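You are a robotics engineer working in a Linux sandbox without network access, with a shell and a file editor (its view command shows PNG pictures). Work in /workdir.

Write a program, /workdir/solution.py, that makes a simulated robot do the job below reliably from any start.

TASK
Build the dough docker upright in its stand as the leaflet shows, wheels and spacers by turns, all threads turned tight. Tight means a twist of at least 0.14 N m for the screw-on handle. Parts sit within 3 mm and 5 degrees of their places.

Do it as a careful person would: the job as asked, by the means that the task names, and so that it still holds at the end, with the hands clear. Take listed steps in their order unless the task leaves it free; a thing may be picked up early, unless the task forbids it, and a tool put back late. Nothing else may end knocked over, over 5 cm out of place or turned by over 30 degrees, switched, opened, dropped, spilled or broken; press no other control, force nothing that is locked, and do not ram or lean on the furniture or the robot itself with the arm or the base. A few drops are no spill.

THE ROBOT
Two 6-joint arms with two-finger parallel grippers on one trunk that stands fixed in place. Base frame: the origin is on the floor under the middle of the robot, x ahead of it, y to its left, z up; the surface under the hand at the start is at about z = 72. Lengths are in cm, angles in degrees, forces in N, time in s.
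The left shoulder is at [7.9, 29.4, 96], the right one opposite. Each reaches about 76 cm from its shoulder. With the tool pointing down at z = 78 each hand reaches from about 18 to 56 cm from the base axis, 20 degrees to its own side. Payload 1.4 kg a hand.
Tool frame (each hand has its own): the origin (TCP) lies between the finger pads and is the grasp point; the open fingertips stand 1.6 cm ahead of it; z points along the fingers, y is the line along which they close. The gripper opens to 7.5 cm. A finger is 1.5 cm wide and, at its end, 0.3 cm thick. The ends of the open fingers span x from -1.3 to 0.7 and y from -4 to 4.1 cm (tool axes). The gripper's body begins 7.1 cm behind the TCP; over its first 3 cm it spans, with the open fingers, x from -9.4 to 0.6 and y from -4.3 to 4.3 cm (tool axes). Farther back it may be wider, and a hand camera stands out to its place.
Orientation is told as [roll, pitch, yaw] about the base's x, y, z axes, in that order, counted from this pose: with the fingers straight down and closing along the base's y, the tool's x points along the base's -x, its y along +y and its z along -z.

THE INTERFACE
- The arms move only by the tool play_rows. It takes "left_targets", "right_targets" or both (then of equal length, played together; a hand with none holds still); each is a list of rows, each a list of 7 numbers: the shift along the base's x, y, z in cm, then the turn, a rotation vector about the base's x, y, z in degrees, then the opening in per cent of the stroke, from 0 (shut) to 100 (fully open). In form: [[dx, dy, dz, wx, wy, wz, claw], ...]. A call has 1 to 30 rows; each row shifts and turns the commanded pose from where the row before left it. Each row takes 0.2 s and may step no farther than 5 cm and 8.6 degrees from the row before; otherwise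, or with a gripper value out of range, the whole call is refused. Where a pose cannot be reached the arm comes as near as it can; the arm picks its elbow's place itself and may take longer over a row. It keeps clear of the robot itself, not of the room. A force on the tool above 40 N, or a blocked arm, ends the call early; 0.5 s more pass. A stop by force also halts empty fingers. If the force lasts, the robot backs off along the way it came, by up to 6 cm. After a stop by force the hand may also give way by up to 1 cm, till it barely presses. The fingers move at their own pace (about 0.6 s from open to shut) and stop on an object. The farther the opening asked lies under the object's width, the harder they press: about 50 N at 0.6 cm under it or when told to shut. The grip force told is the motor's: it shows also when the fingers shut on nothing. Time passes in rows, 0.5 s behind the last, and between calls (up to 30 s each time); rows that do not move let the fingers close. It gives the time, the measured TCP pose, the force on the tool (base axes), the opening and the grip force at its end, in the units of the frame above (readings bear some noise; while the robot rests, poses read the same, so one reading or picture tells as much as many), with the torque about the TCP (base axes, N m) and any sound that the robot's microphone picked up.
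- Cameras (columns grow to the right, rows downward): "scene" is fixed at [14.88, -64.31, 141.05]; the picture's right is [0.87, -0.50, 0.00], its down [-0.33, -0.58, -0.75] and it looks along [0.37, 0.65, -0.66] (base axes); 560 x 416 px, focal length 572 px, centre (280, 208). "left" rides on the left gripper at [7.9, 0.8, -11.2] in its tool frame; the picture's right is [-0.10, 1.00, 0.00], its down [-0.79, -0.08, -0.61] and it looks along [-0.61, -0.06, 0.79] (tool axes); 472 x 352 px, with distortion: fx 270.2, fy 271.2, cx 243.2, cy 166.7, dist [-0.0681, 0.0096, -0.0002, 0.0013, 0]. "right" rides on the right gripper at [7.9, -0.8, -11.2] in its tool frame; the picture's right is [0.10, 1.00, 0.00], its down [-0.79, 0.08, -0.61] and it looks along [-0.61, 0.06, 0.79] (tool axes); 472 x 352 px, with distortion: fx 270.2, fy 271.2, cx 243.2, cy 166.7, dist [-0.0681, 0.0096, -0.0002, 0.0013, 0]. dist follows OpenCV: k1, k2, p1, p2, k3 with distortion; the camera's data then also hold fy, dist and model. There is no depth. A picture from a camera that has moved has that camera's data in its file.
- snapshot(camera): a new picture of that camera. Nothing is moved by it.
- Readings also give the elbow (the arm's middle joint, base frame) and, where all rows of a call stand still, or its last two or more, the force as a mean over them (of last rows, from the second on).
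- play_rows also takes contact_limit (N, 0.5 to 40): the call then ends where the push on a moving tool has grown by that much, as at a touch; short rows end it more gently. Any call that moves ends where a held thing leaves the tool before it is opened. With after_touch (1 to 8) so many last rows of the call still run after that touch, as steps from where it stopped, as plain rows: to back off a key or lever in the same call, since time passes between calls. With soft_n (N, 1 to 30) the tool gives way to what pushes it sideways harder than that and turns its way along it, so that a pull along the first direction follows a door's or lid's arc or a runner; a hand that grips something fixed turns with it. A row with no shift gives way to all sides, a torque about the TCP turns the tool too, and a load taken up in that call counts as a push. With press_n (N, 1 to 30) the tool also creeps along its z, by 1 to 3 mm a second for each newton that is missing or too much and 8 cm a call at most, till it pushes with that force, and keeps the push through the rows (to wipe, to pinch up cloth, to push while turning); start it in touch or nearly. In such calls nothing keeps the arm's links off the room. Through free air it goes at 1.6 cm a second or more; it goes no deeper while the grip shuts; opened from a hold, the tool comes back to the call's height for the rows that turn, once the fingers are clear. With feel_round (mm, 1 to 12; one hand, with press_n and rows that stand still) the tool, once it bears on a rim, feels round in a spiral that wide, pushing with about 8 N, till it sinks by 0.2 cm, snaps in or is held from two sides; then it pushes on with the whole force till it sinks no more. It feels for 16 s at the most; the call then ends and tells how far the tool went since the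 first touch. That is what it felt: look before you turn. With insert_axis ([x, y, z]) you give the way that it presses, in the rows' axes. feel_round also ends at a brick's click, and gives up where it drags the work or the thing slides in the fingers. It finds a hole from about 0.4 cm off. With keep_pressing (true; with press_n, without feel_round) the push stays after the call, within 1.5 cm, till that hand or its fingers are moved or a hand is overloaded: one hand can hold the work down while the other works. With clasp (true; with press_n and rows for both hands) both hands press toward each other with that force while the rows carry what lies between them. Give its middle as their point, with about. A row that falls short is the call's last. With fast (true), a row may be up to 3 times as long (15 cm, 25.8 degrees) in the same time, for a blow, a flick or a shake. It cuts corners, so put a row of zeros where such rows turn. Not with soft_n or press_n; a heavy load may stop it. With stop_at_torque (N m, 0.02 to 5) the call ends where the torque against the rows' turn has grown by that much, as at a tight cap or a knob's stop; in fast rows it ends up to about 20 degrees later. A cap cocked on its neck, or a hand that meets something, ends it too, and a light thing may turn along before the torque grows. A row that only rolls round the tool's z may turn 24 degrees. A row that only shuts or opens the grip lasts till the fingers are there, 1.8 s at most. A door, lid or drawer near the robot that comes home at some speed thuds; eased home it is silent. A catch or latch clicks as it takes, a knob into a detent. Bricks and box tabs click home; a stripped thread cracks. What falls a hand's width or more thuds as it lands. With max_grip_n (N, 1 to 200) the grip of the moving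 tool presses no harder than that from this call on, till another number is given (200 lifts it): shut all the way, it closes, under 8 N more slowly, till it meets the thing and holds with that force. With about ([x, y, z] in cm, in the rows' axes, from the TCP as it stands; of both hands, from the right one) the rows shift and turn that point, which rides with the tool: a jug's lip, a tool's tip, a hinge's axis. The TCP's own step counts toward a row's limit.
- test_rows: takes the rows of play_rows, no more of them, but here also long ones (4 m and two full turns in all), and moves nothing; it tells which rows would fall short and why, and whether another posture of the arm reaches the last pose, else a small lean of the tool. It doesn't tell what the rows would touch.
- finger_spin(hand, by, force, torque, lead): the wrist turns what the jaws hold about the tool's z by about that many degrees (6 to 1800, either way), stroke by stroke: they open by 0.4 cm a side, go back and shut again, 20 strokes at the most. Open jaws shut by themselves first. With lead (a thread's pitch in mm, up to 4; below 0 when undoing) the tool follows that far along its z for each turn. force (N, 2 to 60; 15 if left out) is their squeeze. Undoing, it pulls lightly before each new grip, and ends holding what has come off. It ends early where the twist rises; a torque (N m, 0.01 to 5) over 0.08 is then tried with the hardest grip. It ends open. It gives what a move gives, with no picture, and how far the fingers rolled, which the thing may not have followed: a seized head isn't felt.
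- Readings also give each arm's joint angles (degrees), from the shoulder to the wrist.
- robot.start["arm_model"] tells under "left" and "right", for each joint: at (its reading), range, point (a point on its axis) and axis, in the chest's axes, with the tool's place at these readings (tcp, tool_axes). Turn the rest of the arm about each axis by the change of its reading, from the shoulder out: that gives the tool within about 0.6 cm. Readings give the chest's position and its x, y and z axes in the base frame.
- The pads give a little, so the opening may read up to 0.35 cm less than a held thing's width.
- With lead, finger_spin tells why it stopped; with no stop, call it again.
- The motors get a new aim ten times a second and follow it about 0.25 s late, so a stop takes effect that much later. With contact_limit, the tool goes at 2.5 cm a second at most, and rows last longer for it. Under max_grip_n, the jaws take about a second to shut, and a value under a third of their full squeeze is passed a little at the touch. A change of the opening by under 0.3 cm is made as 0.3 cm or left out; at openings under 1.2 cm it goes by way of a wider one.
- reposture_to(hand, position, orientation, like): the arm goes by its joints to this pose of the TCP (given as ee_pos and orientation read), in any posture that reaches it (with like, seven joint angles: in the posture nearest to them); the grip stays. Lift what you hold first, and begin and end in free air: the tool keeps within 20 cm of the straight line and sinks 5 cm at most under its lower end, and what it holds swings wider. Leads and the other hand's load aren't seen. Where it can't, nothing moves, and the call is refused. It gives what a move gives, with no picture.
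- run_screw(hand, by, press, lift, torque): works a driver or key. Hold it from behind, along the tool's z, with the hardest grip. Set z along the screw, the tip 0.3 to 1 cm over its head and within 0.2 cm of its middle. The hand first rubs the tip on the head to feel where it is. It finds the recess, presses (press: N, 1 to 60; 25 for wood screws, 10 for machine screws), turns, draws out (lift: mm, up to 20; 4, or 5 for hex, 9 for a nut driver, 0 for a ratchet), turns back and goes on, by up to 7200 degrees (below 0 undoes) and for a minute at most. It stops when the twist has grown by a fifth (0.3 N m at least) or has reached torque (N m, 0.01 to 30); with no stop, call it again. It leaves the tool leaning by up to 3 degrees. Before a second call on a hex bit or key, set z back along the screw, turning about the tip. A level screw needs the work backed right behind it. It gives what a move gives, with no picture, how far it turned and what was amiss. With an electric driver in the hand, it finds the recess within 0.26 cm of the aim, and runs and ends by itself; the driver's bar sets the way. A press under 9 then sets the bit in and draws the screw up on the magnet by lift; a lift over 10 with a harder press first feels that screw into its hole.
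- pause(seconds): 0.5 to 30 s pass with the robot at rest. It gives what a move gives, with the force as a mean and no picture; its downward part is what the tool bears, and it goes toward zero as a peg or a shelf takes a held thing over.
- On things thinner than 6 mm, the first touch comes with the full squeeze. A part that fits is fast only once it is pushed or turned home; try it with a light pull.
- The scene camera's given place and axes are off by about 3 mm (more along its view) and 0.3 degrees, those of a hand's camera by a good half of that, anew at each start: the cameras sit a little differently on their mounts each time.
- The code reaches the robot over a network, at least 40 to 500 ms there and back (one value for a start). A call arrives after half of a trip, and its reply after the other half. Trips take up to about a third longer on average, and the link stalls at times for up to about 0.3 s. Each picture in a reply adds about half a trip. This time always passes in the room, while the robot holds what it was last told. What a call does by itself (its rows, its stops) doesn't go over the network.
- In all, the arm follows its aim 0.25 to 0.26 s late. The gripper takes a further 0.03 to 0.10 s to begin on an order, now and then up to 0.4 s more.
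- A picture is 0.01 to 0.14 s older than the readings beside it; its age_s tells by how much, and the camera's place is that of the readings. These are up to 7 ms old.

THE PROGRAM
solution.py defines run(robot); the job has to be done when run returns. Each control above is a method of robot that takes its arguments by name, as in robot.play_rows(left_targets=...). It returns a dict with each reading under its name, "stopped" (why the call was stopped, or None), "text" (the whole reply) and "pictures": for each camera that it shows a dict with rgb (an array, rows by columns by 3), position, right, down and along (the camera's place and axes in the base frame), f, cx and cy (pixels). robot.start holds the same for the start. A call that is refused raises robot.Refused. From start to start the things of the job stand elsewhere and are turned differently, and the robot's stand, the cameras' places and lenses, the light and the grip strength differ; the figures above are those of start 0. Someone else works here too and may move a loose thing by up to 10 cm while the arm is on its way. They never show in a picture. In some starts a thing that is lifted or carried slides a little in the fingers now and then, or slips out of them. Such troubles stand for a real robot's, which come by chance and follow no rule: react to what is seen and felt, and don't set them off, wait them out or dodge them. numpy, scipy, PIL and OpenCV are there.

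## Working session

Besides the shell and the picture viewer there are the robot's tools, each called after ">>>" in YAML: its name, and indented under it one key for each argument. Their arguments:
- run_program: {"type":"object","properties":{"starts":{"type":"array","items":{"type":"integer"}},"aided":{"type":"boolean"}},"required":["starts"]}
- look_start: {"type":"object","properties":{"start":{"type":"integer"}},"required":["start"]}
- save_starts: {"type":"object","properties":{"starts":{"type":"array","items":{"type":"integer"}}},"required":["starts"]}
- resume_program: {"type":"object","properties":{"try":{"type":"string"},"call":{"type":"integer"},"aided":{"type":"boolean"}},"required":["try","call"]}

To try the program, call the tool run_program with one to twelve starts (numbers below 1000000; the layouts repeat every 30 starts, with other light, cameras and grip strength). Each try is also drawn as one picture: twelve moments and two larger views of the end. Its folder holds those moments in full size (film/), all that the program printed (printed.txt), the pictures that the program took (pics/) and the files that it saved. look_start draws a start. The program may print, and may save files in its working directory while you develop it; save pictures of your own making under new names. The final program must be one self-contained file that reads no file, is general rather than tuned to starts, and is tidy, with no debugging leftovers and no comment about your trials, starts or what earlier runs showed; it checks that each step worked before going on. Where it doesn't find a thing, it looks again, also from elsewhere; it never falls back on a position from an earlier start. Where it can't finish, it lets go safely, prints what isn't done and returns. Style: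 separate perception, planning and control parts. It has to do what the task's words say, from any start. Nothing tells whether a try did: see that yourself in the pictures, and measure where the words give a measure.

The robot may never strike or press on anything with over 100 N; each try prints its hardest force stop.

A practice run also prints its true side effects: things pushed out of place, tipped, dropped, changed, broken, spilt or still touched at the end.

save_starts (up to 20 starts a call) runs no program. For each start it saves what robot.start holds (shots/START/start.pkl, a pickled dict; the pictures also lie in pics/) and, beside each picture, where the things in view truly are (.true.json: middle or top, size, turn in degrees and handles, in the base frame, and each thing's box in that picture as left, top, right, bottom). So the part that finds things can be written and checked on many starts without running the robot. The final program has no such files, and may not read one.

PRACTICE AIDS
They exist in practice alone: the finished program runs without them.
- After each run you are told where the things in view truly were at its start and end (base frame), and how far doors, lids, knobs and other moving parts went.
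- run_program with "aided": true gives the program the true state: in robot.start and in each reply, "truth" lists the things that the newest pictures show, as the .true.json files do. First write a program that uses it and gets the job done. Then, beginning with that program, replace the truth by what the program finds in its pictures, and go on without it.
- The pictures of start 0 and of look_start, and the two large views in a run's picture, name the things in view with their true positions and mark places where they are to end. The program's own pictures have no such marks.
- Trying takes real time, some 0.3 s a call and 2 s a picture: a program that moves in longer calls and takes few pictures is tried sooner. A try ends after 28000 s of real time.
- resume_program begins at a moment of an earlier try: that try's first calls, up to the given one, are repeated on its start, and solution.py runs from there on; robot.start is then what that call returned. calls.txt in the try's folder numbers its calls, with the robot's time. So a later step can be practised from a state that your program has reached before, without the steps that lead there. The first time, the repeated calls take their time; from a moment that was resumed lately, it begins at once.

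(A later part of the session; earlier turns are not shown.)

```bash
cd /workdir && cat src/g_finder.py
```

```text
# ======================================================================================
# Perception, part 5: finding things whose places are not known.
# ======================================================================================

class Patch:
    """How a kind of thing looks from above: a patch at some height that stands out by a tint, or else by its roughness."""

    AREA = (12.0, 72.0), (-64.0, 62.0)

    def __init__(self, tint, height, outline, band, cell, period=0, turns=1, hole=None, least=0.15):
        self.tint, self.height, self.cell, self.least = tint, height, cell, least
        self.reach = np.linalg.norm(outline, axis=1).max()
        self.angles = np.arange(turns) * period / turns
        self.kernels = []
        half = int((self.reach + band) / cell) + 1

        def filled(points):
            corners = np.int32(np.round((points[:, ::-1] / cell + half) * 16))
            return cv2.fillConvexPoly(np.zeros((2 * half + 1,) * 2, np.float32), corners, 1, shift=4)

        for angle in self.angles:
            inside = filled(outline @ spins(UP, angle)[:2, :2].T)
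            outside = np.float32(ndimage.distance_transform_edt(1 - inside) * cell <= band) - inside
            if hole is not None:
                inside, outside = inside - filled(hole), outside / outside.sum() + filled(hole) / filled(hole).sum()
            self.kernels.append((inside / inside.sum(), outside / outside.sum()))

    def candidates(self, picture, camera, clear, most):
        """The points and headings at which a picture looks most like this patch, best first."""
        x, y = np.meshgrid(*(np.arange(low, high, self.cell) for low, high in self.AREA), indexing='ij')
        points = np.stack([x, y, np.full(x.shape, self.height)], axis=-1)
        local = carry(inverse(camera), points)
        u, v = np.float32(np.moveaxis(picture.project(local), -1, 0))
        known = cv2.remap(clear, u, v, cv2.INTER_NEAREST) * np.float32(local[..., 2] > 0.55 * np.linalg.norm(local, axis=-1))
        values = cv2.remap(picture.tinted(self.tint) if self.tint else picture.rough(), u, v, cv2.INTER_LINEAR) * known
        scores = []
        for kernels in self.kernels:
            shares = [cv2.filter2D(known, -1, kernel, borderType=cv2.BORDER_CONSTANT) for kernel in kernels]
            inside, outside = (cv2.filter2D(values, -1, kernel, borderType=cv2.BORDER_CONSTANT) / (share + 1e-4)
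                               for kernel, share in zip(kernels, shares))
            scores.append((inside - outside) * np.sqrt(np.clip(np.minimum(*shares) - 0.3, 0, 1) / 0.7))
        best, turns = np.max(scores, axis=0), np.argmax(scores, axis=0)
        peaks = np.argwhere(best >= np.maximum(ndimage.maximum_filter(best, int(min(1.5 * self.reach, 6) / self.cell)), self.least))
        peaks = sorted(map(tuple, peaks), key=lambda at: -best[at])[:most]
        return [(points[at], self.angles[turns[at]]) for at in peaks]


class Finder:
    """Looks through pictures for the things of the job, and enters those whose edges fit into the belief."""

    COUNT = {STAND: 1, BOARD: 2, SPINDLE: 1, WHEEL: 5, SPACER: 4, HANDLE: 1}
    PATCHES = {STAND: Patch('blue', TABLE + 1.2, rectangle(16, 12), 1.5, 0.4, 180, 30),
               BOARD: Patch('slate', TABLE + 1, rectangle(32, 27), 1.5, 0.5, 180, 45),
               SPINDLE: Patch('yellow', TABLE + 6, circle(1.3), 1.2, 0.25, least=0.08),
               WHEEL: Patch('white', TABLE + 2.5, circle(1.6), 1.2, 0.15, hole=circle(0.4)),
               SPACER: Patch('red', TABLE + 1.6, circle(1.2), 0.8, 0.2),
               HANDLE: Patch('yellow', TABLE + 2.6, rectangle(5.9, 2.5), 1.0, 0.25, 180, 18, least=0.08)}
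    SPIKES = Patch(None, TABLE + 1.7, circle(2.5), 1.5, 0.2, least=0.05)
    TURNS = {STAND: ([0], 4), BOARD: ([0, 90], 3), SPINDLE: ([0, 30, 60], 8), WHEEL: ([0, 18], 6), SPACER: ([0], 0.1),
             HANDLE: ([0, 180], 6)}
    SURE = {STAND: 0.7, BOARD: 0.87, SPINDLE: 0.62, WHEEL: 0.57, SPACER: 0.7, HANDLE: 0.72}

    def __init__(self, eyes):
        self.eyes, self.belief = eyes, eyes.belief
        self.wanted, self.last_seen = dict(self.COUNT), {}

    def known(self, model):
        return [name for name, kind in self.belief.models.items() if kind is model]

    def missing(self, model):
        return max(0, self.wanted[model] - len(self.known(model)))

    def lose(self, name):
        self.last_seen[self.belief.models[name]] = np.append(self.belief.spot(name)[:2], TABLE + BOARD_HEIGHT)
        self.belief.forget(name)

    def board_edge(self, point):
        """How far a point lies outside the nearest board (below 0: on it), and the direction away from it."""
        found = [(FAR, UP)]
        for board in map(self.belief.place, self.known(BOARD)):
            local = carry(inverse(board), point)[:2]
            beyond = np.abs(local) - BOARD.blocks[0].half[:2]
            found.append((beyond.max(), board[:3, beyond.argmax()] * np.sign(local[beyond.argmax()])))
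        return min(found, key=lambda entry: entry[0])

    def ways_to_lie(self, model, point):
        """The height, the slope and the doubt about both with which a thing may rest near a point."""
        flat = [0.04, 0.3]
        if model in (STAND, BOARD, SPINDLE):
            return [(TABLE + BOARD_HEIGHT * (model is SPINDLE), np.eye(3), flat)]
        beyond, outward = self.board_edge(point)
        reach, middle, ways = np.linalg.norm(model.skin[:, :2], axis=1).max(), TABLE + model.height / 2, []
        if self.missing(BOARD) and beyond > reach:
            return [(middle + BOARD_HEIGHT / 2, np.eye(3), [0.5, 8])]
        if beyond < 0.8:
            ways.append((middle + BOARD_HEIGHT, np.eye(3), flat))
        if beyond > model.width / 2 - 0.8:
            ways.append((middle, np.eye(3), flat))
        if -0.8 < beyond < reach + 0.8:
            ways += [(middle + 0.7, rotation(np.cross(UP, outward) * slope), [0.3, 8]) for slope in (12, 25, 42)]
        return ways

    def suppose(self, picture, name, model, place, doubt):
        """Enter a thing as lying where the picture shows it, at a known height and slope."""
        belief, (height, slope), spin = self.belief, doubt, self.TURNS[model][1]
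        side = 0.4 + 0.08 * self.PATCHES[model].reach + 0.6 * (model is SPINDLE)
        belief.put(name, inverse(belief.place(picture.camera)) @ place, [side, side, 0.01, 10, 10, spin], picture.camera, model)
        along = place[:3, :3].T @ unit(place[:3, 3] - belief.spot(picture.camera))
        belief.loosen(name, np.pad(np.outer(along, along) * 9, (0, 3)))
        belief.attach(name, None)
        belief.assume(name, None, place, [99, 99, height, slope, slope, 99])
        if model is SPINDLE:
            belief.put('holder', np.eye(4), [0.01] * 6, name, HOLDER)
            belief.attach('holder', None)

    def examine(self, picture, model, point, angle):
        """Try the ways in which a thing may lie at a candidate point, and keep the best if it fits."""
        belief, eye = self.belief, self.belief.spot(picture.camera)
        names = [model.kind] if self.COUNT[model] == 1 else [f'{model.kind} {k}' for k in range(self.COUNT[model])]
        name = next(name for name in names if name not in belief.models)
        before, trials = belief.saved(), []
        for (height, slope, doubt), spin in itertools.product(self.ways_to_lie(model, point), self.TURNS[model][0]):
            shown = height + {WHEEL: 0.9, SPACER: 0.1, HANDLE: 0.4}.get(model, point[2] - height)
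            middle = eye + (point - eye) * (shown - eye[2]) / (point[2] - eye[2])
            place = pose([*middle[:2], height], slope) @ turn(z=angle + spin) @ shift(x=0.7 * (model is HANDLE))
            self.suppose(picture, name, model, place, doubt)
            match = self.eyes.match(picture, name)
            if match.outline.share > (0.3 if model in (SPINDLE, BOARD) else 0.5) and match.outline.length > 50:
                belief.correct(match.slopes, match.prior, match.nudge, match.covariance)
                trials.append((match.score - 0.005 * doubt[1], belief.saved()))
            belief.restore(before)
        score, after = max(trials, key=lambda trial: trial[0], default=(0, None))
        if score >= self.SURE[model]:
            belief.restore(after)
        return score

    def is_taken(self, model, point):
        """Whether a thing that is known already lies at or under this point."""
        belief = self.belief
        rivals = [name for name, kind in belief.models.items()
                  if (kind is BOARD) == (model is BOARD) and model is not STAND and belief.parents[name] is None]
        return any(block.moved(belief.place(name)).distance(np.append(point[:2], belief.spot(name)[2] + 0.1)) < 0.3
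                   for name in rivals for block in belief.models[name].blocks)

    def search(self, picture, model):
        """Enter the missing things of one kind that a picture shows. On a white ground only its spikes give a wheel away."""
        if self.missing(model):
            view = picture, self.belief.place(picture.camera), self.eyes.clear_pixels(picture)
            candidates = self.PATCHES[model].candidates(*view, self.wanted[model] + 3)
            if model is WHEEL:
                candidates += [(point + UP * WHEEL_HEIGHT / 2, angle) for point, angle in self.SPIKES.candidates(*view, 5)]
            for point, angle in candidates:
                if self.missing(model) and not self.is_taken(model, point):
                    self.examine(picture, model, point, angle)

    def find_stand(self, picture):
        """Sight the stand, or find it anew. It keeps its place in the belief until it is seen elsewhere."""
        if 'stand' in self.belief.models and self.eyes.sight(picture, 'stand').seen:
            return True
        before = self.belief.saved()
        self.belief.forget('stand')
        self.search(picture, STAND)
        if self.missing(STAND):
            self.belief.restore(before)
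            return False
        return True

    def check_ends(self, picture):
        """From afar the handle's two ends look alike. Its ferrule goes to the end at which it fits clearly better."""
        belief, before, trials = self.belief, self.belief.saved(), []
        for move in (np.eye(4), shift(x=-FERRULE) @ turn(z=180)):
            belief.displace('handle', move)
            belief.loosen('handle', [0.3, 0.2, 0.1, 2, 2, 3])
            match = self.eyes.match(picture, 'handle')
            trials.append((match.score if match.outline.share > 0.7 else np.nan, belief.saved()))
            belief.restore(before)
        (kept, _), (turned, after) = trials
        if turned > max(kept, 0.6) + 0.06:
            belief.restore(after)

    def drop_doubles(self):
        """A ring that was first put down for the wrong place may have been entered once more."""
        loose = [name for model in (WHEEL, SPACER) for name in self.known(model) if self.belief.parents[name] is None]
        for first, second in itertools.combinations(loose, 2):
            if np.linalg.norm(self.belief.spot(first) - self.belief.spot(second)) < 0.9:
                self.belief.forget(second)

    def review(self, camera):
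        """Take a picture and bring all things up to date by it. The stand shows first how the camera is truly tilted."""
        belief, picture = self.belief, self.eyes.snap(camera)
        if self.eyes.rig.openings.get(camera, 0) > STROKE - 0.1:
            self.eyes.sight(picture, camera)
        seen = {'stand'} if self.find_stand(picture) else set()
        if self.missing(STAND) or belief.doubt(picture.camera, 'stand')[3:].max() > 1.2:
            return seen
        if self.known(HANDLE) and belief.parents['handle'] is None:
            self.check_ends(picture)
        for model in list(self.COUNT)[1:]:
            for name in [name for name, kind in belief.models.items() if kind.kind == model.kind]:
                sighting = self.eyes.sight(picture, name)
                if sighting.seen:
                    seen.add(name)
                elif sighting.gone and model is not SPINDLE and belief.parents[name] is None:
                    self.lose(name)
            known = set(self.known(model))
            self.search(picture, model)
            seen |= set(self.known(model)) - known
        self.drop_doubles()
        self.note_holder()
        return seen & set(belief.models)

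    def note_holder(self):
        """The holder keeps the spindle square to its board, which shows the turn far better. That board has a low peg, too."""
        belief = self.belief
        for board in self.known(BOARD) if self.known(SPINDLE) and belief.parents['spindle'] is None else ():
            place = belief.relative('spindle', board)[0]
            if BOARD.blocks[0].distance(place[:3, 3]) < 1 and np.linalg.norm(belief.spot('spindle') - belief.spot('holder')) < 1.5:
                belief.assume('spindle', board, place @ turn(z=-wrap(heading(place[:3, 0]), 90)), [99] * 5 + [0.3])
                belief.put('peg', shift(*(-np.sign(place[1, 3]) * PEG_ON_BOARD), BOARD_HEIGHT), [0.01] * 6, board, PEG)
```

```bash
cd /workdir && cat src/h_planning.py
```

```text
# ======================================================================================
# Planning: free postures, paths, viewpoints and grasps.
# ======================================================================================

TABLE_TOP = box(200, 300, 60, TABLE).moved(shift(x=110))
OWN_BODY = [box(60, 85.5, 81.75, 85.5).moved(shift(x=-14.25)), box(60, 85.5, 0, 82).moved(shift(x=-20)),
            box(20, 30, 85, 140).moved(shift(x=-8.25)), *(drum(5.25, 85, 99.75).moved(shift(6, y)) for y in (30, -30))]
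FAR = 4.0
APPROACH = 5.0


def tool_axes(yaw, tilt, lean=0.0):
    """Fingers that point toward yaw, raised by tilt from straight down, the camera beneath them."""
    return spins(UP, yaw) @ spins([0, -1, 0], tilt) @ spins([1, 0, 0], lean) @ FINGERS_DOWN


def poses(positions, axes):
    result = np.zeros(axes.shape[:-2] + (4, 4))
    result[..., :3, :3], result[..., :3, 3], result[..., 3, 3] = axes, positions, 1
    return result


def grid(*values):
    return [axis.ravel() for axis in np.meshgrid(*(np.asarray(v, float) for v in values), indexing='ij')]


def between(a, b, step):
    """Postures from a (left out) to b, no joint moving more than step from one to the next."""
    count = max(1, int(np.ceil(np.abs(b - a).max() / step)))
    return a + (b - a) * np.arange(1, count + 1)[:, None] / count


def room_round(points, tools, blocks, margins=0.0):
    """For each tool pose: the least distance of these points of the tool from the blocks, less their margins; FAR at most."""
    middle = (points.min(0) + points.max(0)) / 2
    radius = (np.linalg.norm(points - middle, axis=1) + margins).max()
    placed = points @ np.swapaxes(tools[:, :3, :3], 1, 2) + tools[:, None, :3, 3]
    room = np.full(len(tools), FAR)
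    for block in blocks:
        near = block.distance(tools[:, :3, :3] @ middle + tools[:, :3, 3]) - radius < room
        if near.any():
            room[near] = np.minimum(room[near], (block.distance(placed[near]) - margins).min(1))
    return room


class Planner:
    """All postures here are true ones: the joint readings plus the errors that the belief has found."""

    def __init__(self, belief, openings):
        self.belief, self.kinematics, self.openings = belief, belief.kinematics, openings
        self.keep_out, self.failed_grasps, self.ways_back = [], [], {hand: [] for hand in HANDS}
        self.random = np.random.default_rng(0)

    def slack(self, hand, joints, reserve=1.0):
        return self.kinematics[hand].slack(joints - self.belief.joint_error(hand), reserve)

    def strain(self, hand, joints):
        """How awkward postures are: near a limit, or with the wrist far from straight. Infinite if out of reach."""
        slack = self.slack(hand, joints)
        strain = np.maximum(15 - slack, 0) / 10 + np.abs(joints[..., 4] - 90) / 60 + np.abs(joints[..., 5]) / 200
        return np.where(slack > 0.5, strain + 10 * (slack < 3), np.inf)

    def thing_blocks(self, names):
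        return [block.moved(self.belief.place(name)) for name in names for block in self.belief.models[name].blocks]

    def held_by(self, hand):
        return [name for name in self.belief.models if self.belief.parents[name] == hand]

    def arm_blocks(self, hand, joints=None):
        joints = self.belief.true_joints(hand) if joints is None else joints
        tool, marks = self.kinematics[hand].forward(joints), self.kinematics[hand].skeleton(joints)
        blocks = [block.moved(tool) for block in gripper_at(hand, self.openings[hand]).blocks]
        blocks += [rod(a, b, 4.0) for a, b in zip(marks, marks[1:])]
        return [Block(block.place, block.half + [0, 0, 1.5], block.radius + 1.5) for block in blocks]

    def obstacles(self, hand):
        names = [name for name in self.belief.models if self.belief.parents[name] != hand]
        return [TABLE_TOP, *self.keep_out, *self.thing_blocks(names), *self.arm_blocks(other(hand))]

    def link_room(self, hand, joints, blocks):
        """The room round the forearm and the wrist, which also keeps off the first joint's axis."""
        marks = self.kinematics[hand].skeleton(joints)
        forearm = marks[:, 1:2] + (marks[:, 2:3] - marks[:, 1:2]) * np.linspace(0, 1, 7)[:, None]
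        links = np.concatenate([forearm, marks[:, 3:]], axis=1)
        out = np.linalg.norm(marks[:, 3, :2] - self.kinematics[hand].points[0][:2], axis=1)
        return np.min([out, *(block.distance(links).min(1) for block in blocks)], axis=0) - 4.0

    def body_room(self, hand, joints, blocks):
        """The room round the arm behind its fingers. The robot also shuns its own body, by where it reads the arm to be."""
        forward, model, read = self.kinematics[hand].forward, gripper_at(hand, STROKE), joints - self.belief.joint_error(hand)
        real = np.minimum(self.link_room(hand, joints, blocks), room_round(model.body_skin, forward(joints), [*blocks, *OWN_BODY]))
        shunned = np.minimum(self.link_room(hand, read, OWN_BODY) - 0.3, room_round(model.body_skin, forward(read), OWN_BODY, model.margins))
        return np.minimum(real, 1.5 * shunned)

    def clearance(self, hand, joints, blocks):
        """For each posture: the room round the whole arm and what it holds."""
        load = [carry(self.belief.values[name] @ shift(z=-slide), self.belief.models[name].skin)
                for name in self.held_by(hand) for slide in {0.0, self.belief.models[name].slide}]
        front = np.vstack([gripper_at(hand, self.openings[hand]).finger_skin, *load])
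        return np.minimum(room_round(front, self.kinematics[hand].forward(joints), [*blocks, *OWN_BODY]),
                          self.body_room(hand, joints, blocks))

    def path(self, hand, goal, margin=2.0):
        """Postures that lead to goal with margin all round, by random detours or the way that the arm came; or None."""
        start, blocks = self.belief.true_joints(hand), self.obstacles(hand)
        kinematics = self.kinematics[hand]
        ends = self.clearance(hand, np.array([start, goal]), blocks) - 0.15
        spots = kinematics.forward(np.array([start, goal]))[:, :3, 3]

        def is_free(postures):
            away = np.linalg.norm(kinematics.forward(postures)[:, None, :3, 3] - spots, axis=2)
            return np.all(self.clearance(hand, postures, blocks) >= np.minimum(margin, (ends + 0.15 * away).min(1)))

        routes = [[goal]]
        for spread in (3, 6, 11, 18, 28):
            lifts = self.random.normal([0, -0.9, 0.2, -0.2, 0, 0], [0.4, 0.6, 0.8, 0.9, 0.6, 0.6], (3, 25, 6)) * spread
            first, middle, last = lifts + np.array([start, (start + goal) / 2, goal])[:, None]
            options = [[a, goal] for a in (*middle, *first[:8], *last[:8])] + [[a, b, goal] for a, b in zip(first, last)]
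            options += [[a, m, b, goal] for a, m, b in zip(first, middle, last)] if spread > 6 else []
            options = [route for route in options if self.slack(hand, np.array(route[:-1])).min() > 2]
            routes += sorted(options, key=lambda route: np.abs(np.diff([start, *route], axis=0)).max(1).sum())
        back = self.ways_back[hand]
        routes += [[*back[:count], *route] for route in routes[:30] for count in range(1, len(back) + 1)]
        for route in routes if ends[1] > 0 else ():
            legs = list(zip([start, *route], route))
            if is_free(np.array(route)) and all(is_free(between(a, b, 1.5)) for a, b in legs):
                self.ways_back[hand] = [a for a, _ in reversed(legs)]
                return np.vstack([between(a, b, 4.0) for a, b in legs])
        return None

    def line(self, hand, goal, step=1.5):
        """Postures that take the tool straight to a pose, as far as the arm can follow."""
        start = self.belief.place(hand)
        way, turning = np.split(step_between(start, goal), 2)
        count = max(1, int(np.ceil(max(np.linalg.norm(way) / step, np.linalg.norm(turning) / 6))))
        tools = [pose(start[:3, 3] + way * k / count, rotation(turning * k / count) @ start[:3, :3]) for k in range(1, count + 1)]
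        postures = self.kinematics[hand].solve(tools)
        return postures[np.logical_and.accumulate(self.slack(hand, postures, 0.6) > 0.5)]

    def free_postures(self, hand, tools, cost, avoid=()):
        """Of tool poses with these costs, the free postures, cheapest first."""
        joints = self.kinematics[hand].solve(tools)
        cost = cost + self.strain(hand, joints)
        order = [k for k in np.argsort(cost) if np.isfinite(cost[k])]
        blocks = [*self.obstacles(hand), *avoid]
        for first in range(0, len(order), 40):
            batch = joints[order[first:first + 40]]
            yield from batch[self.clearance(hand, batch, blocks) >= 2.5]

    def viewpoints(self, hand, target, distance, dip, toward=None, avoid=()):
        """Free postures whose camera has target a little above its axis, best first.

        It is wanted at this distance, looking down by dip degrees, and toward this heading if one is given.
        """
        mount = self.belief.values[hand + ' camera']
        ray = mount[:3, :3] @ rotation([8, 0, 0]) @ UP
        outward = heading(target - self.kinematics[hand].points[0])
        yaw, tilt, away = grid(outward + np.arange(-100, 101, 10), np.arange(-35, 71, 5), distance * np.array([0.85, 1, 1.2, 1.45]))
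        axes = tool_axes(yaw, tilt)
        sight = axes @ ray
        tools = poses(target - sight * away[:, None] - axes @ mount[:3, 3], axes)
        cost = np.abs(np.log(away / distance)) * 5 + np.abs(np.degrees(np.arcsin(-sight[:, 2])) - dip) / 20
        return self.free_postures(hand, tools, cost + (0 if toward is None else np.abs(wrap(yaw - toward)) / 15), avoid)

    def entry(self, seat):
        return self.belief.place(seat.base) @ shift(z=seat.entry)

    def deliveries(self, hand, holds, seat):
        """For each hold (rows) and each turn of the thing on its seat (columns): the tool's pose at the entry, and its cost."""
        entry, kinematics = self.entry(seat), self.kinematics[hand]
        turned = np.array([turn(z=angle) @ inverse(seat.foot) for angle in range(0, 360, max(seat.key, 10))]) @ holds[:, None]
        postures = [kinematics.solve(entry @ move @ turned) for move in seat.moves]
        costs = np.max([self.strain(hand, joints) for joints in postures], axis=0)
        for joints in postures if seat.sweeps else ():
            able = np.isfinite(costs)
            room = self.body_room(hand, joints[able], []) if able.any() else 0
            costs[able] += np.where(room > 0.3, np.maximum(2.5 - room, 0) / 2, np.inf)
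        return entry @ turned, costs

    def grasps(self, name, seat=None):
        """The ways in which a hand can take a thing and then bring it to a seat, best first.

        Where the thing seems to be sunk into the ground, the ground is taken to lie that much lower.
        """
        model, place = self.belief.models[name], self.belief.place(name)
        holds, costs = model_holds(model, seat)
        others = [thing for thing in self.belief.models if thing != name and self.belief.parents[thing] not in HANDS]
        boards = [thing for thing in others if self.belief.models[thing] is BOARD]
        floors = [TABLE_TOP, *self.thing_blocks(boards)]
        sunk = min(block.distance(carry(place, model.skin)).min() for block in floors)
        floors = [block.moved(shift(z=min(sunk, 0))) for block in floors]
        things = self.thing_blocks(thing for thing in others if thing not in boards)
        stations = np.array([shift(z=rise) @ place @ holds for rise in (0, APPROACH / 2, APPROACH)])
        for failed in self.failed_grasps:
            alike = np.einsum('ij,nij->n', failed[:3, :3], stations[0, :, :3, :3]) > 2.8
            costs = costs + 1.5 * alike * (np.linalg.norm(stations[0, :, :3, 3] - failed[:3, 3], axis=1) < 2)
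        found = []
        for hand in HANDS:
            joints = self.kinematics[hand].solve(stations)
            total = costs + self.strain(hand, joints).max(0) + max(0, -side_of(hand) * place[1, 3]) / 20
            index = np.flatnonzero(np.isfinite(total))
            if seat and len(index):
                total[index] += self.deliveries(hand, holds[index], seat)[1].min(1)
                index = index[np.isfinite(total[index])]
            if not len(index):
                continue
            body = np.min([self.body_room(hand, station[index], floors + things) for station in joints], axis=0)
            for gap in model.gaps:
                opening = min(model.width + 2 * gap, STROKE)
                skin = np.vstack([gripper_at(hand, width).finger_skin for width in (opening, model.width)])
                below = room_round(skin, stations[0, index], floors)
                beside = np.min([room_round(skin, station[index], things) for station in stations], axis=0)
                tight = np.maximum(1.2 - beside, 0) * 2 + np.maximum(2 - body, 0) + (model.gaps[0] - gap) * 2
                found += [Grasp(total[index[k]] + tight[k], name, hand, holds[index[k]], opening)
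                          for k in np.flatnonzero((below > 0.1) & (beside > 0.15) & (body > 0.9))]
        return sorted(found, key=lambda grasp: grasp.cost)

    def ground_under(self, point, reach):
        """The height of the level ground round a point; None where a board's edge runs there."""
        boards = self.thing_blocks(name for name, model in self.belief.models.items() if model is BOARD)
        beyond = min((np.max(np.abs(carry(inverse(block.place), point))[:2] - block.half[:2]) for block in boards), default=0)
        return TABLE + BOARD_HEIGHT if beyond < -reach else TABLE if beyond > reach and len(boards) == 2 else None

    def resting_places(self, hand, name, seat=None):
        """Free, level places on which a hand can lay what it holds. With a seat: only those good for going on to it."""
        belief, model = self.belief, self.belief.models[name]
        things = self.thing_blocks(thing for thing, kind in belief.models.items() if thing != name and kind is not BOARD)
        reach, spots = np.linalg.norm(model.skin[:, :2], axis=1).max(), []
        for x, y in zip(*grid(np.arange(27, 50, 3), np.arange(-42, 43, 3))):
            ground = self.ground_under([x, y, TABLE], reach + 0.5)
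            if ground and min(block.distance(np.array([x, y, ground + 0.5])) for block in things) > reach + 3:
                spots.append([x, y, ground + model.rest])
        if not spots:
            return
        places = np.array([pose(spot) @ turn(z=angle) for spot in spots for angle in range(0, 360, 20)])
        hold = inverse(belief.values[name])
        stations = [self.kinematics[hand].solve(shift(z=rise) @ places @ hold) for rise in (0, APPROACH)]
        costs = np.max([self.strain(hand, joints) for joints in stations], axis=0) / 2
        costs += np.linalg.norm(places[:, :2, 3] - [38, 0.6 * belief.spot(name)[1]], axis=1) / 15 + (places[:, 2, 3] < TABLE + model.rest + 0.5)
        onward = self.onward_costs(model, places, seat) if seat else 0 * costs
        blocks = [TABLE_TOP, *things]
        for k in [k for k in np.argsort(costs + onward) if np.isfinite(costs[k] + onward[k])][:80]:
            if self.body_room(hand, np.array([joints[k] for joints in stations]), blocks).min() > 1.5:
                before = belief.saved()
                belief.put(name, places[k], np.zeros(6))
                good = not seat or any(grasp.cost < onward[k] + 2 for grasp in self.grasps(name, seat)[:1])
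                belief.restore(before)
                if good:
                    yield places[k]

    def onward_costs(self, model, places, seat):
        """About how hard it would be to take a thing from each of these places to its seat."""
        holds, liking = model_holds(model, seat)
        costs = []
        for hand in HANDS:
            total = liking + self.deliveries(hand, holds, seat)[1].min(1)
            costs += [total[k] + self.strain(hand, self.kinematics[hand].solve(places @ holds[k])) for k in np.argsort(total)[:12]]
        return np.min(costs, axis=0)


Grasp = collections.namedtuple('Grasp', 'cost name hand hold opening')

# Where a thing goes: its foot enters the base at a height, turned by a multiple of key, and is led to a depth. The tool must be able
# to make the moves from the entry, which may sweep near the robot's body. The other camera watches from a distance, looking down by dip.
Seat = collections.namedtuple('Seat', 'base entry foot key depth moves sweeps distance dip')
QUARTER = 90.0
DEEPEST = 6.2
SEATS = {SPINDLE: Seat('stand', SOCKET_TOP, np.eye(4), 90, SOCKET_DEPTH, [shift(z=6), shift(z=-SOCKET_DEPTH)], False, 22, 20),
         HANDLE: Seat('spindle', TIP, MOUTH, 1, 1.0, [shift(z=3.5), turn(z=-QUARTER / 2), turn(z=-QUARTER - 5)], True, 19, 10),
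         **{ring: Seat('spindle', TIP, shift(z=-ring.height / 2), 1, DEEPEST, [shift(z=3.5), shift(z=-DEEPEST - 0.6)], False, 19, 10)
            for ring in (WHEEL, SPACER)}}


def model_holds(model, seat):
    """Tool poses in a thing's own axes by which it can be held, and how little each is liked. Steep ones don't do for a seat."""
    if model is SPINDLE:
        yaw, tilt = grid(np.arange(0, 360, 10), [15, 20, 25, 30, 35])
        return poses([0, 0, TIP - 4.5], tool_axes(yaw, tilt)), np.abs(tilt - 22) / 15
    if model is HANDLE:
        yaw, tilt, lean, along = grid([180, 0], [-14, 0, 12, 24], [0, -12, 12, -22, 22], [0.9, -0.5])
        axes = tool_axes(yaw, tilt, lean)
        tips = np.column_stack([along, 0 * yaw, -0.9 + 0.013 * np.abs(tilt) + 0.04 * np.abs(lean)])
        return poses(tips - axes @ [0, 0, 1.6], axes), np.abs(tilt) / 20 + np.abs(lean) / 12 + (0.9 - along) / 2
    yaw, tilt, up = grid(np.arange(0, 360, 9), np.arange(17 if seat else -25, 53, 7), [0.22, 0.45])
    axes, back = tool_axes(yaw, tilt), (0.4 if model is WHEEL else 0.15) - 0.02 * np.maximum(tilt - 31, 0)
    tips = np.where(tilt[:, None] < -5, Gripper.CORNER * [-1, 1, 1], Gripper.CORNER)
    corners = spins(UP, yaw)[:, :, 0] * -(back * (tilt > -5))[:, None] + (up - model.height / 2)[:, None] * UP
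    liking = np.maximum((31 - tilt) / 12, (tilt - 31) / 7) if seat else np.maximum((10 - tilt) / 25, (tilt - 24) / 7)
    return poses(corners - np.einsum('nij,nj->ni', axes, tips), axes), np.maximum(liking, 0) + (up - 0.22) * 5
```

```bash
cd /workdir && cat src/i_control.py src/j_mover.py src/k_scout.py src/l_hands.py
```

```text
# ======================================================================================
# Control, part 1: moving the arms to true poses, in spite of their friction.
# ======================================================================================

OUT_OF_REACH = 'out of reach'


class Setback(Exception):
    """A step did not work out. It may be tried again."""


class Misheld(Setback):
    """A thing has to be taken anew."""


class Dropped(Setback):
    """A thing has left the fingers."""


def tool_reading(reading, hand):
    axes = Rotation.from_euler('xyz', reading[hand + '_orientation'], degrees=True).as_matrix() @ FINGERS_DOWN
    return pose(reading[hand + '_ee_pos'], axes)


class Rig:
    """The robot's calls. It keeps the commanded poses and tells the belief of each reading."""

    BAND = np.array([0.3, 0.95, 0.48, 0.42, 0.47, 0.34])

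    def __init__(self, robot):
        self.robot, self.reading = robot, dict(robot.start)
        self.kinematics = {hand: Kinematics(robot.start['arm_model'][hand], robot.start['chest position']) for hand in HANDS}
        self.aim = {hand: tool_reading(robot.start, hand) for hand in HANDS}
        self.belief = Belief(self.kinematics, {hand: self.kinematics[hand].solve(self.aim[hand]) for hand in HANDS})
        self.openings = {hand: robot.start[hand + '_width'] for hand in HANDS}
        self.claw = {hand: 100.0 for hand in HANDS}
        self.sag = {hand: np.zeros(6) for hand in HANDS}
        self.bands = {hand: self.BAND.copy() for hand in HANDS}
        self.grips, self.stopped, self.adrift = {}, '', set(HANDS)

    def take_in(self, reply, moved=None, travel=0.0):
        self.reading = reply
        for hand in HANDS:
            self.openings[hand] = reply[hand + '_width']
            joints = self.kinematics[hand].solve(tool_reading(reply, hand))
            if np.isnan(joints).any():
                joints = np.array(reply[hand + '_joint angles'])[JOINTS]
            self.belief.moved(hand, joints, travel if hand == moved else 0.0)

    def check_grips(self):
        for hand, width in self.grips.items():
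            if self.openings[hand] < width / 2:
                del self.grips[hand]
                raise Dropped(f'a part slipped out of the {hand} hand')

    def anchor(self, hand):
        """Command the pose that is read. At first, and after a row that fell short, the commanded pose is not known."""
        position, orientation, joints = (self.reading[f'{hand}_{key}'] for key in ('ee_pos', 'orientation', 'joint angles'))
        with contextlib.suppress(self.robot.Refused):
            reply = self.robot.reposture_to(hand=hand, position=position, orientation=orientation, like=joints)
            self.aim[hand] = tool_reading(self.reading, hand)
            self.adrift.discard(hand)
            self.take_in(reply)

    def play(self, hand, aims, pace=4.5, travel=0.0, **options):
        """Command these tool poses, as the motors read them. Tells whether all were played."""
        stations = [self.aim[hand]]
        for aim in aims:
            start, step = stations[-1], step_between(stations[-1], aim)
            count = max(1, int(np.ceil(max(np.linalg.norm(step[:3]) / pace, np.linalg.norm(step[3:]) / 8.3))))
            stations += [pose(start[:3, 3] + step[:3] * k / count, rotation(step[3:] * k / count) @ start[:3, :3])
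                         for k in range(1, count + 1)]
        for first in range(0, len(stations) - 1, 30):
            part = stations[first:first + 31]
            rows = [[*map(float, step_between(a, b)), self.claw[hand]] for a, b in zip(part, part[1:])]
            reply = self.robot.play_rows(**{hand + '_targets': rows}, **options)
            self.take_in(reply, hand, travel)
            self.aim[hand] = part[-1]
            self.stopped = reply['stopped'] or (OUT_OF_REACH if 'as far as the arm can' in reply['text'] else '')
            if self.stopped == OUT_OF_REACH:
                self.adrift.add(hand)
            if self.stopped:
                self.aim[hand] = tool_reading(reply, hand)
                if hand in self.grips:
                    self.take_in(self.robot.play_rows(**{hand + '_targets': [[0.0] * 7] * 4}))
            self.check_grips()
            if self.stopped:
                return False
        return True

    def twist(self, hand):
        return self.reading[hand + '_wrist_torque'][2]

    def lag(self, hand):
        return np.nan_to_num(self.kinematics[hand].solve(self.aim[hand]) - self.belief.joints[hand])

    def band(self, hand, joints):
        """By how much each joint trails its command as it slides. The shoulder's grows with its load."""
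        out = self.kinematics[hand].forward(joints)[:2, 3] - self.kinematics[hand].points[0][:2]
        return self.bands[hand] * [1, np.linalg.norm(out) / 50, 1, 1, 1, 1]

    def follow(self, hand, postures, free=True, **options):
        """Go through true postures. Each joint's command leads by what its friction takes."""
        goals = np.reshape(postures, (-1, 6)) - self.belief.joint_error(hand)
        if not len(goals) or np.isnan(goals).any():
            self.stopped = OUT_OF_REACH
            return False
        if hand in self.adrift:
            self.anchor(hand)
        sag, lead, run, commands = self.sag[hand], self.lag(hand), np.zeros(6), []
        steps = np.diff([self.belief.joints[hand], *goals], axis=0)
        for goal, step in zip(goals, steps):
            run = np.where(run * step >= 0, run + step, step)
            side, band = np.sign(run), self.band(hand, goal)
            starting = sag + side * np.maximum(side * (lead - sag), 0.85 * band)
            lead = np.where(np.abs(run) > 0.5, sag + side * band, np.where(np.abs(run) > 0.05, starting, lead))
            commands.append(goal + lead)
        done = self.play(hand, self.kinematics[hand].forward(np.array(commands)), travel=np.abs(steps).sum(0), **options)
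        if done and free and hand not in self.adrift:
            miss = np.clip(goals[-1] - self.belief.joints[hand], -1, 1) * (np.abs(run) > 0.5)
            self.sag[hand] = np.clip(sag + 0.3 * miss, -1, 1)
            self.bands[hand] = np.clip(self.bands[hand] + 0.1 * miss * side, 0.15, 1.5)
        return done

    def point_slopes(self, hand, point):
        """How a point in base axes that rides on the tool moves for one degree of each joint."""
        return (adjoint(shift(*-point)) @ self.kinematics[hand].screws(self.belief.true_joints(hand)))[:3]

    def trim(self, hand, point, target, tolerance, height=0.15, tries=4):
        """Bring a point of the tool to a target with three joints, the finest that can move it every way."""
        for attempt in range(tries + 1):
            here = carry(self.belief.place(hand), point)
            miss = target - here
            if np.linalg.norm(miss[:2]) < tolerance and abs(miss[2]) < height or attempt == tries:
                return attempt < tries
            slopes, step = self.point_slopes(hand, here), np.zeros(6)
            joints = max(([1, 3, 4], [1, 2, 4], [0, 1, 4], [0, 1, 2]), key=lambda three: min(np.linalg.norm(slopes[:, three], -2), 0.13))
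            step[joints] = np.clip(np.linalg.solve(slopes[:, joints], miss), -6, 6)
            reach = np.abs(step) * np.linalg.norm(slopes, axis=0)
            step[reach < 0.6 * np.where(np.arange(6) == 1, height, tolerance)] = 0
            if not self.follow(hand, self.belief.true_joints(hand) + step):
                return False

    def lower(self, hand, point, depth, **options):
        """Lower a point of the tool by the shoulder alone, while friction holds the other joints."""
        step = np.zeros(6)
        step[1] = -depth / self.point_slopes(hand, carry(self.belief.place(hand), point))[2, 1]
        return self.follow(hand, between(self.belief.true_joints(hand), self.belief.true_joints(hand) + step, 0.4), free=False, **options)

    def preset_fingers(self, hand, opening):
        """Have the fingers go to this opening with the hand's next move."""
        self.grips.pop(hand, None)
        self.claw[hand] = float(np.clip(100 * opening / STROKE, 0, 100))

    def set_fingers(self, hand, opening):
        self.preset_fingers(hand, opening)
        self.play(hand, [self.aim[hand]])

    def grip(self, hand, width):
        """Shut the fingers. Tells whether they hold something of this width; from then on the grip is watched."""
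        self.set_fingers(hand, 0)
        if abs(self.openings[hand] + 0.08 - width) < 0.25 + 0.08 * width:
            self.grips[hand] = width
        return hand in self.grips


# ======================================================================================
# Control, part 2: planned moves.
# ======================================================================================

class Mover:
    """Moves the arms along the planner's paths."""

    def __init__(self, rig, planner):
        self.rig, self.planner, self.belief = rig, planner, rig.belief

    def visit(self, hand, postures):
        """Go to the first of these postures to which there is a free path. Where the arm shies from the body, it goes on anew."""
        for goal in itertools.islice(postures, 5):
            for _ in range(2):
                path = self.planner.path(hand, goal) if np.isfinite(goal).all() else None
                if path is None:
                    break
                if self.rig.follow(hand, path):
                    return True
                if self.rig.stopped != OUT_OF_REACH:
                    return False
        return False

    def go(self, hand, tool):
        """Go to a pose of the tool. An idle arm that is in the way makes room first."""
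        goal, idle = self.rig.kinematics[hand].solve(tool), other(hand)
        if np.isnan(goal).any():
            return False
        below = self.rig.kinematics[hand].solve(shift(z=-APPROACH) @ tool)
        near = self.planner.clearance(hand, np.array([goal, np.where(np.isnan(below), goal, below)]), self.planner.arm_blocks(idle))
        if near.min() > 2.5 and self.visit(hand, [goal]):
            return True
        if not self.planner.held_by(idle):
            self.park(idle, wide=True)
        return self.visit(hand, [goal])

    def straight(self, hand, tool, **options):
        return self.rig.follow(hand, self.planner.line(hand, tool), **options)

    def rise(self, hand, height):
        return self.straight(hand, shift(z=height) @ self.belief.place(hand))

    def draw_back(self, hand, opening):
        """Open the fingers and take them back, along their length, from what was between them."""
        self.rig.set_fingers(hand, min(opening, STROKE))
        return self.straight(hand, self.belief.place(hand) @ shift(z=-7))

    def park(self, hand, wide=False):
        """Take a hand up and to its own side, out of the other one's way."""
        x, y, z = grid(*([20, 23], [46, 50]) if wide else ([24, 27, 30], [33, 38, 43]), [101, 103, 98])
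        tools = poses(np.column_stack([x, side_of(hand) * y, z]), tool_axes(0 * x + side_of(hand) * (50 if wide else 5), 0 * x + 5))
        if np.linalg.norm(tools[:, :3, 3] - self.belief.spot(hand), axis=1).min() < 1:
            return True
        return self.visit(hand, self.planner.free_postures(hand, tools, np.abs(y - (50 if wide else 35)) / 10 + np.abs(z - 101) / 4))


# ======================================================================================
# The job, part 1: looking round.
# ======================================================================================

class Scout:
    """Takes the cameras to where they can see the things that are wanted."""

    LOOKOUTS = [(26, 14, -30, 0), (26, 29, 0, 0), (28, 34, 12, 6)]
    HEIGHT = 100.5
    UNKNOWN_AIR = box(200, 300, TABLE, TABLE + BOARD_HEIGHT + TIP + 1).moved(shift(x=118))

    def __init__(self, mover, finder):
        self.mover, self.finder = mover, finder
        self.rig, self.planner, self.belief = mover.rig, mover.planner, mover.belief

    def review(self, camera):
        seen = self.finder.review(camera)
        self.planner.keep_out = self.far_wall() if 'holder' in self.belief.models else [self.UNKNOWN_AIR]
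        return seen

    def far_wall(self):
        """The leaflet stands behind the parts and leans back; the arms stay in front of where it may be."""
        middle = self.belief.spot('holder')
        spots = [self.belief.spot(name) for name, model in self.belief.models.items() if model is not BOARD]
        foot = max([middle[0] + 17] + [x + 7 for x, y, _ in spots if y < middle[1] + 45])
        return [box(20, 60, -10, 30).moved(shift(foot, middle[1] + 12, TABLE) @ turn(y=25) @ shift(x=10))]

    def from_lookouts(self, hand):
        """Yields after each picture."""
        for x, y, yaw, tilt in self.LOOKOUTS:
            self.rig.preset_fingers(hand, STROKE)
            if self.mover.go(hand, pose([x, side_of(hand) * y, self.HEIGHT], tool_axes(side_of(hand) * yaw, tilt))):
                yield self.review(hand)

    def look_at(self, hand, point, distance, dip=62, toward=None):
        self.rig.preset_fingers(hand, STROKE)
        there = self.mover.visit(hand, self.planner.viewpoints(hand, np.asarray(point, float), distance, dip, toward))
        return self.review(hand) if there else set()

    def survey(self):
        """Rise over all that may stand on the table, find out how each arm truly stands, and find the things."""
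        self.planner.keep_out = [self.UNKNOWN_AIR]
        for hand in HANDS:
            self.mover.rise(hand, max(0.0, self.HEIGHT - self.belief.spot(hand)[2]))
        for hand in HANDS:
            self.mover.park(hand)
        for hand in reversed(HANDS):
            list(self.from_lookouts(hand))
            self.mover.park(hand)
        for model in (STAND, SPINDLE):
            self.hunt(model)
        for hand in HANDS:
            self.look_at(hand, self.belief.spot('stand'), 30, 50)
            self.look_at(hand, self.belief.spot('stand') + [2, 28 * side_of(hand), 0], 38)
            self.mover.park(hand)
        self.hunt(BOARD, 2, needed=False)

    def views(self, model):
        """Take pictures from one place after another, where the thing was last first. Yields after each."""
        idle = [hand for hand in HANDS if not self.planner.held_by(hand)]
        last = self.finder.last_seen.pop(model, None)
        lead = 1 if (model is WHEEL if last is None else last[1] > 0) else -1
        idle.sort(key=lambda hand: -lead * side_of(hand))
        for hand in idle if last is not None else ():
            yield self.look_at(hand, last, 32)
            self.mover.park(hand)
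        for hand in idle:
            yield from self.from_lookouts(hand)
            self.mover.park(hand)
        yield self.review('scene')
        for hand in idle:
            for y, x in zip(*grid([28, 46, 8], [29, 43, 57])):
                yield self.look_at(hand, [x, side_of(hand) * y, TABLE], 25)
            self.mover.park(hand)

    def hunt(self, model, count=1, needed=True):
        """Look round until so many things of a kind are known."""
        views = self.views(model)
        while len(self.finder.known(model)) < count:
            if next(views, None) is None:
                if needed:
                    raise Setback(f'no {model.kind} was found')
                return


# ======================================================================================
# The job, part 2: taking things up and laying them down.
# ======================================================================================

class Picker:
    """Gets things into a hand, held so that they can go onto their seats."""

    DETOUR = 3.5

    def __init__(self, scout):
        self.scout, self.mover, self.finder, self.eyes = scout, scout.mover, scout.finder, scout.finder.eyes
        self.rig, self.planner, self.belief = scout.rig, scout.planner, scout.belief

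    def best_grasp(self, model, seat):
        grasps = [grasp for name in self.finder.known(model) for grasp in self.planner.grasps(name, seat)[:1]]
        return min(grasps, key=lambda grasp: grasp.cost, default=None)

    def take(self, model):
        """Take a thing of this kind. One that lies awkwardly is first laid down in a better way."""
        self.scout.hunt(model)
        grasp = self.best_grasp(model, SEATS[model])
        if model is not SPINDLE and (grasp is None or grasp.cost > self.DETOUR):
            detour = self.best_grasp(model, None)
            if detour and (grasp is None or detour.cost + self.DETOUR < grasp.cost):
                detour = self.pick(detour, None)
                self.lay_down(detour.hand, detour.name, SEATS[model])
                self.scout.hunt(model)
                grasp = self.best_grasp(model, SEATS[model])
        if grasp is None:
            self.finder.lose(self.finder.known(model)[0])
            raise Setback(f'no hand can get at the {model.kind}')
        return self.pick(grasp, SEATS[model])

    def tool_for(self, grasp, rise=0.0):
        return shift(z=rise) @ self.belief.place(grasp.name) @ grasp.hold

    def approach(self, grasp, seat):
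        """Go over the thing and look at it from near by. Gives the grasp that is best by that look."""
        model = self.belief.models[grasp.name]
        for _ in range(4):
            self.rig.preset_fingers(grasp.hand, grasp.opening)
            if not self.mover.go(grasp.hand, self.tool_for(grasp, APPROACH)):
                self.planner.failed_grasps.append(self.tool_for(grasp))
                raise Setback(f'there is no free way to the {model.kind}')
            aimed = self.tool_for(grasp)
            if grasp.name not in self.scout.review(grasp.hand):
                if grasp.name in self.belief.models:
                    self.finder.lose(grasp.name)
                raise Setback(f'the {model.kind} is not where it was')
            grasps = self.planner.grasps(grasp.name, seat)
            for option in grasps:
                off = step_between(aimed, self.tool_for(option))
                near = np.linalg.norm(off[:3]) < 1.5 and np.linalg.norm(off[3:]) < 15
                if option.hand == grasp.hand and near and option.cost < grasps[0].cost + 0.6:
                    return option
            if not grasps:
                break
            if grasps[0].hand != grasp.hand:
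                self.mover.park(grasp.hand)
            grasp = grasps[0]
        raise Setback(f'no grasp fits the {model.kind}')

    def close_in(self, grasp):
        """Go down to a thing, with a look before each stage, and grip it. Tells whether that worked."""
        hand, name = grasp.hand, grasp.name
        if not all(self.mover.straight(hand, self.tool_for(grasp, rise)) for rise in (APPROACH - 1.5, 1.5)):
            return False
        if not self.eyes.look(hand, name) or not self.mover.straight(hand, self.tool_for(grasp, 0.3)):
            return False
        self.rig.trim(hand, Gripper.CORNER, carry(self.tool_for(grasp), Gripper.CORNER), 0.15, 0.1)
        self.eyes.look(hand, name)
        off = np.linalg.norm(self.tool_for(grasp)[:3, 3] - self.belief.spot(hand))
        return off < 0.6 and self.rig.grip(hand, self.belief.models[name].width)

    def pick(self, grasp, seat):
        grasp = self.approach(grasp, seat)
        hand, name, model = grasp.hand, grasp.name, self.belief.models[grasp.name]
        self.rig.preset_fingers(hand, grasp.opening)
        if not self.close_in(grasp):
            self.planner.failed_grasps.append(self.tool_for(grasp))
            self.rig.set_fingers(hand, grasp.opening)
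            self.mover.straight(hand, self.tool_for(grasp, APPROACH))
            self.eyes.unsettle(name)
            raise Setback(f'the fingers did not get hold of the {model.kind}')
        self.belief.attach(name, hand)
        if model is HANDLE:
            lying = self.belief.values[name]
            self.belief.values[name] = pose(lying[:3, 3], swing(lying[:3, 1], [0, np.sign(lying[1, 1]), 0]) @ lying[:3, :3])
        self.belief.shake(name, [0.2, 0.3, 0.1, 2, 2, 2])
        self.belief.loosen(name, [0, 0, 0, 0, 0, {WHEEL: 6, SPINDLE: 2.3}.get(model, 0)])
        self.lift_clear(hand, name)
        return grasp

    def lift_clear(self, hand, name):
        """Lift until the thing itself is seen to be high enough, as it may slide in the fingers."""
        wanted = self.belief.spot(name)[2] + APPROACH + self.belief.models[name].slide
        for _ in range(3):
            self.mover.rise(hand, wanted - self.belief.spot(name)[2])
            self.eyes.look(hand, name)
            if self.belief.spot(name)[2] > wanted - 1.2:
                return

    def lay_down(self, hand, name, seat=None):
        """Lay a held thing on a free place; with a seat, on one from which it can be taken there."""
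        model = self.belief.models[name]
        for place in itertools.islice(self.planner.resting_places(hand, name, seat), 4):
            if self.mover.go(hand, shift(z=APPROACH + model.slide) @ place @ inverse(self.belief.values[name])):
                break
        else:
            raise Setback(f'there is no free place for the {model.kind}')
        self.scout.review(hand)
        self.mover.straight(hand, shift(z=0.4) @ place @ inverse(self.belief.values[name]))
        middle = self.belief.values[name][:3, 3]
        self.rig.lower(hand, middle, self.belief.spot(name)[2] - place[2, 3] + 0.2)
        self.rig.set_fingers(hand, min(model.width + 2, STROKE))
        self.belief.attach(name, None)
        self.eyes.unsettle(name)
        self.belief.assume(name, None, place, [99, 99, 0.05, 0.5, 0.5, 99])
        self.mover.rise(hand, APPROACH + model.slide)
        self.scout.review(hand)
```

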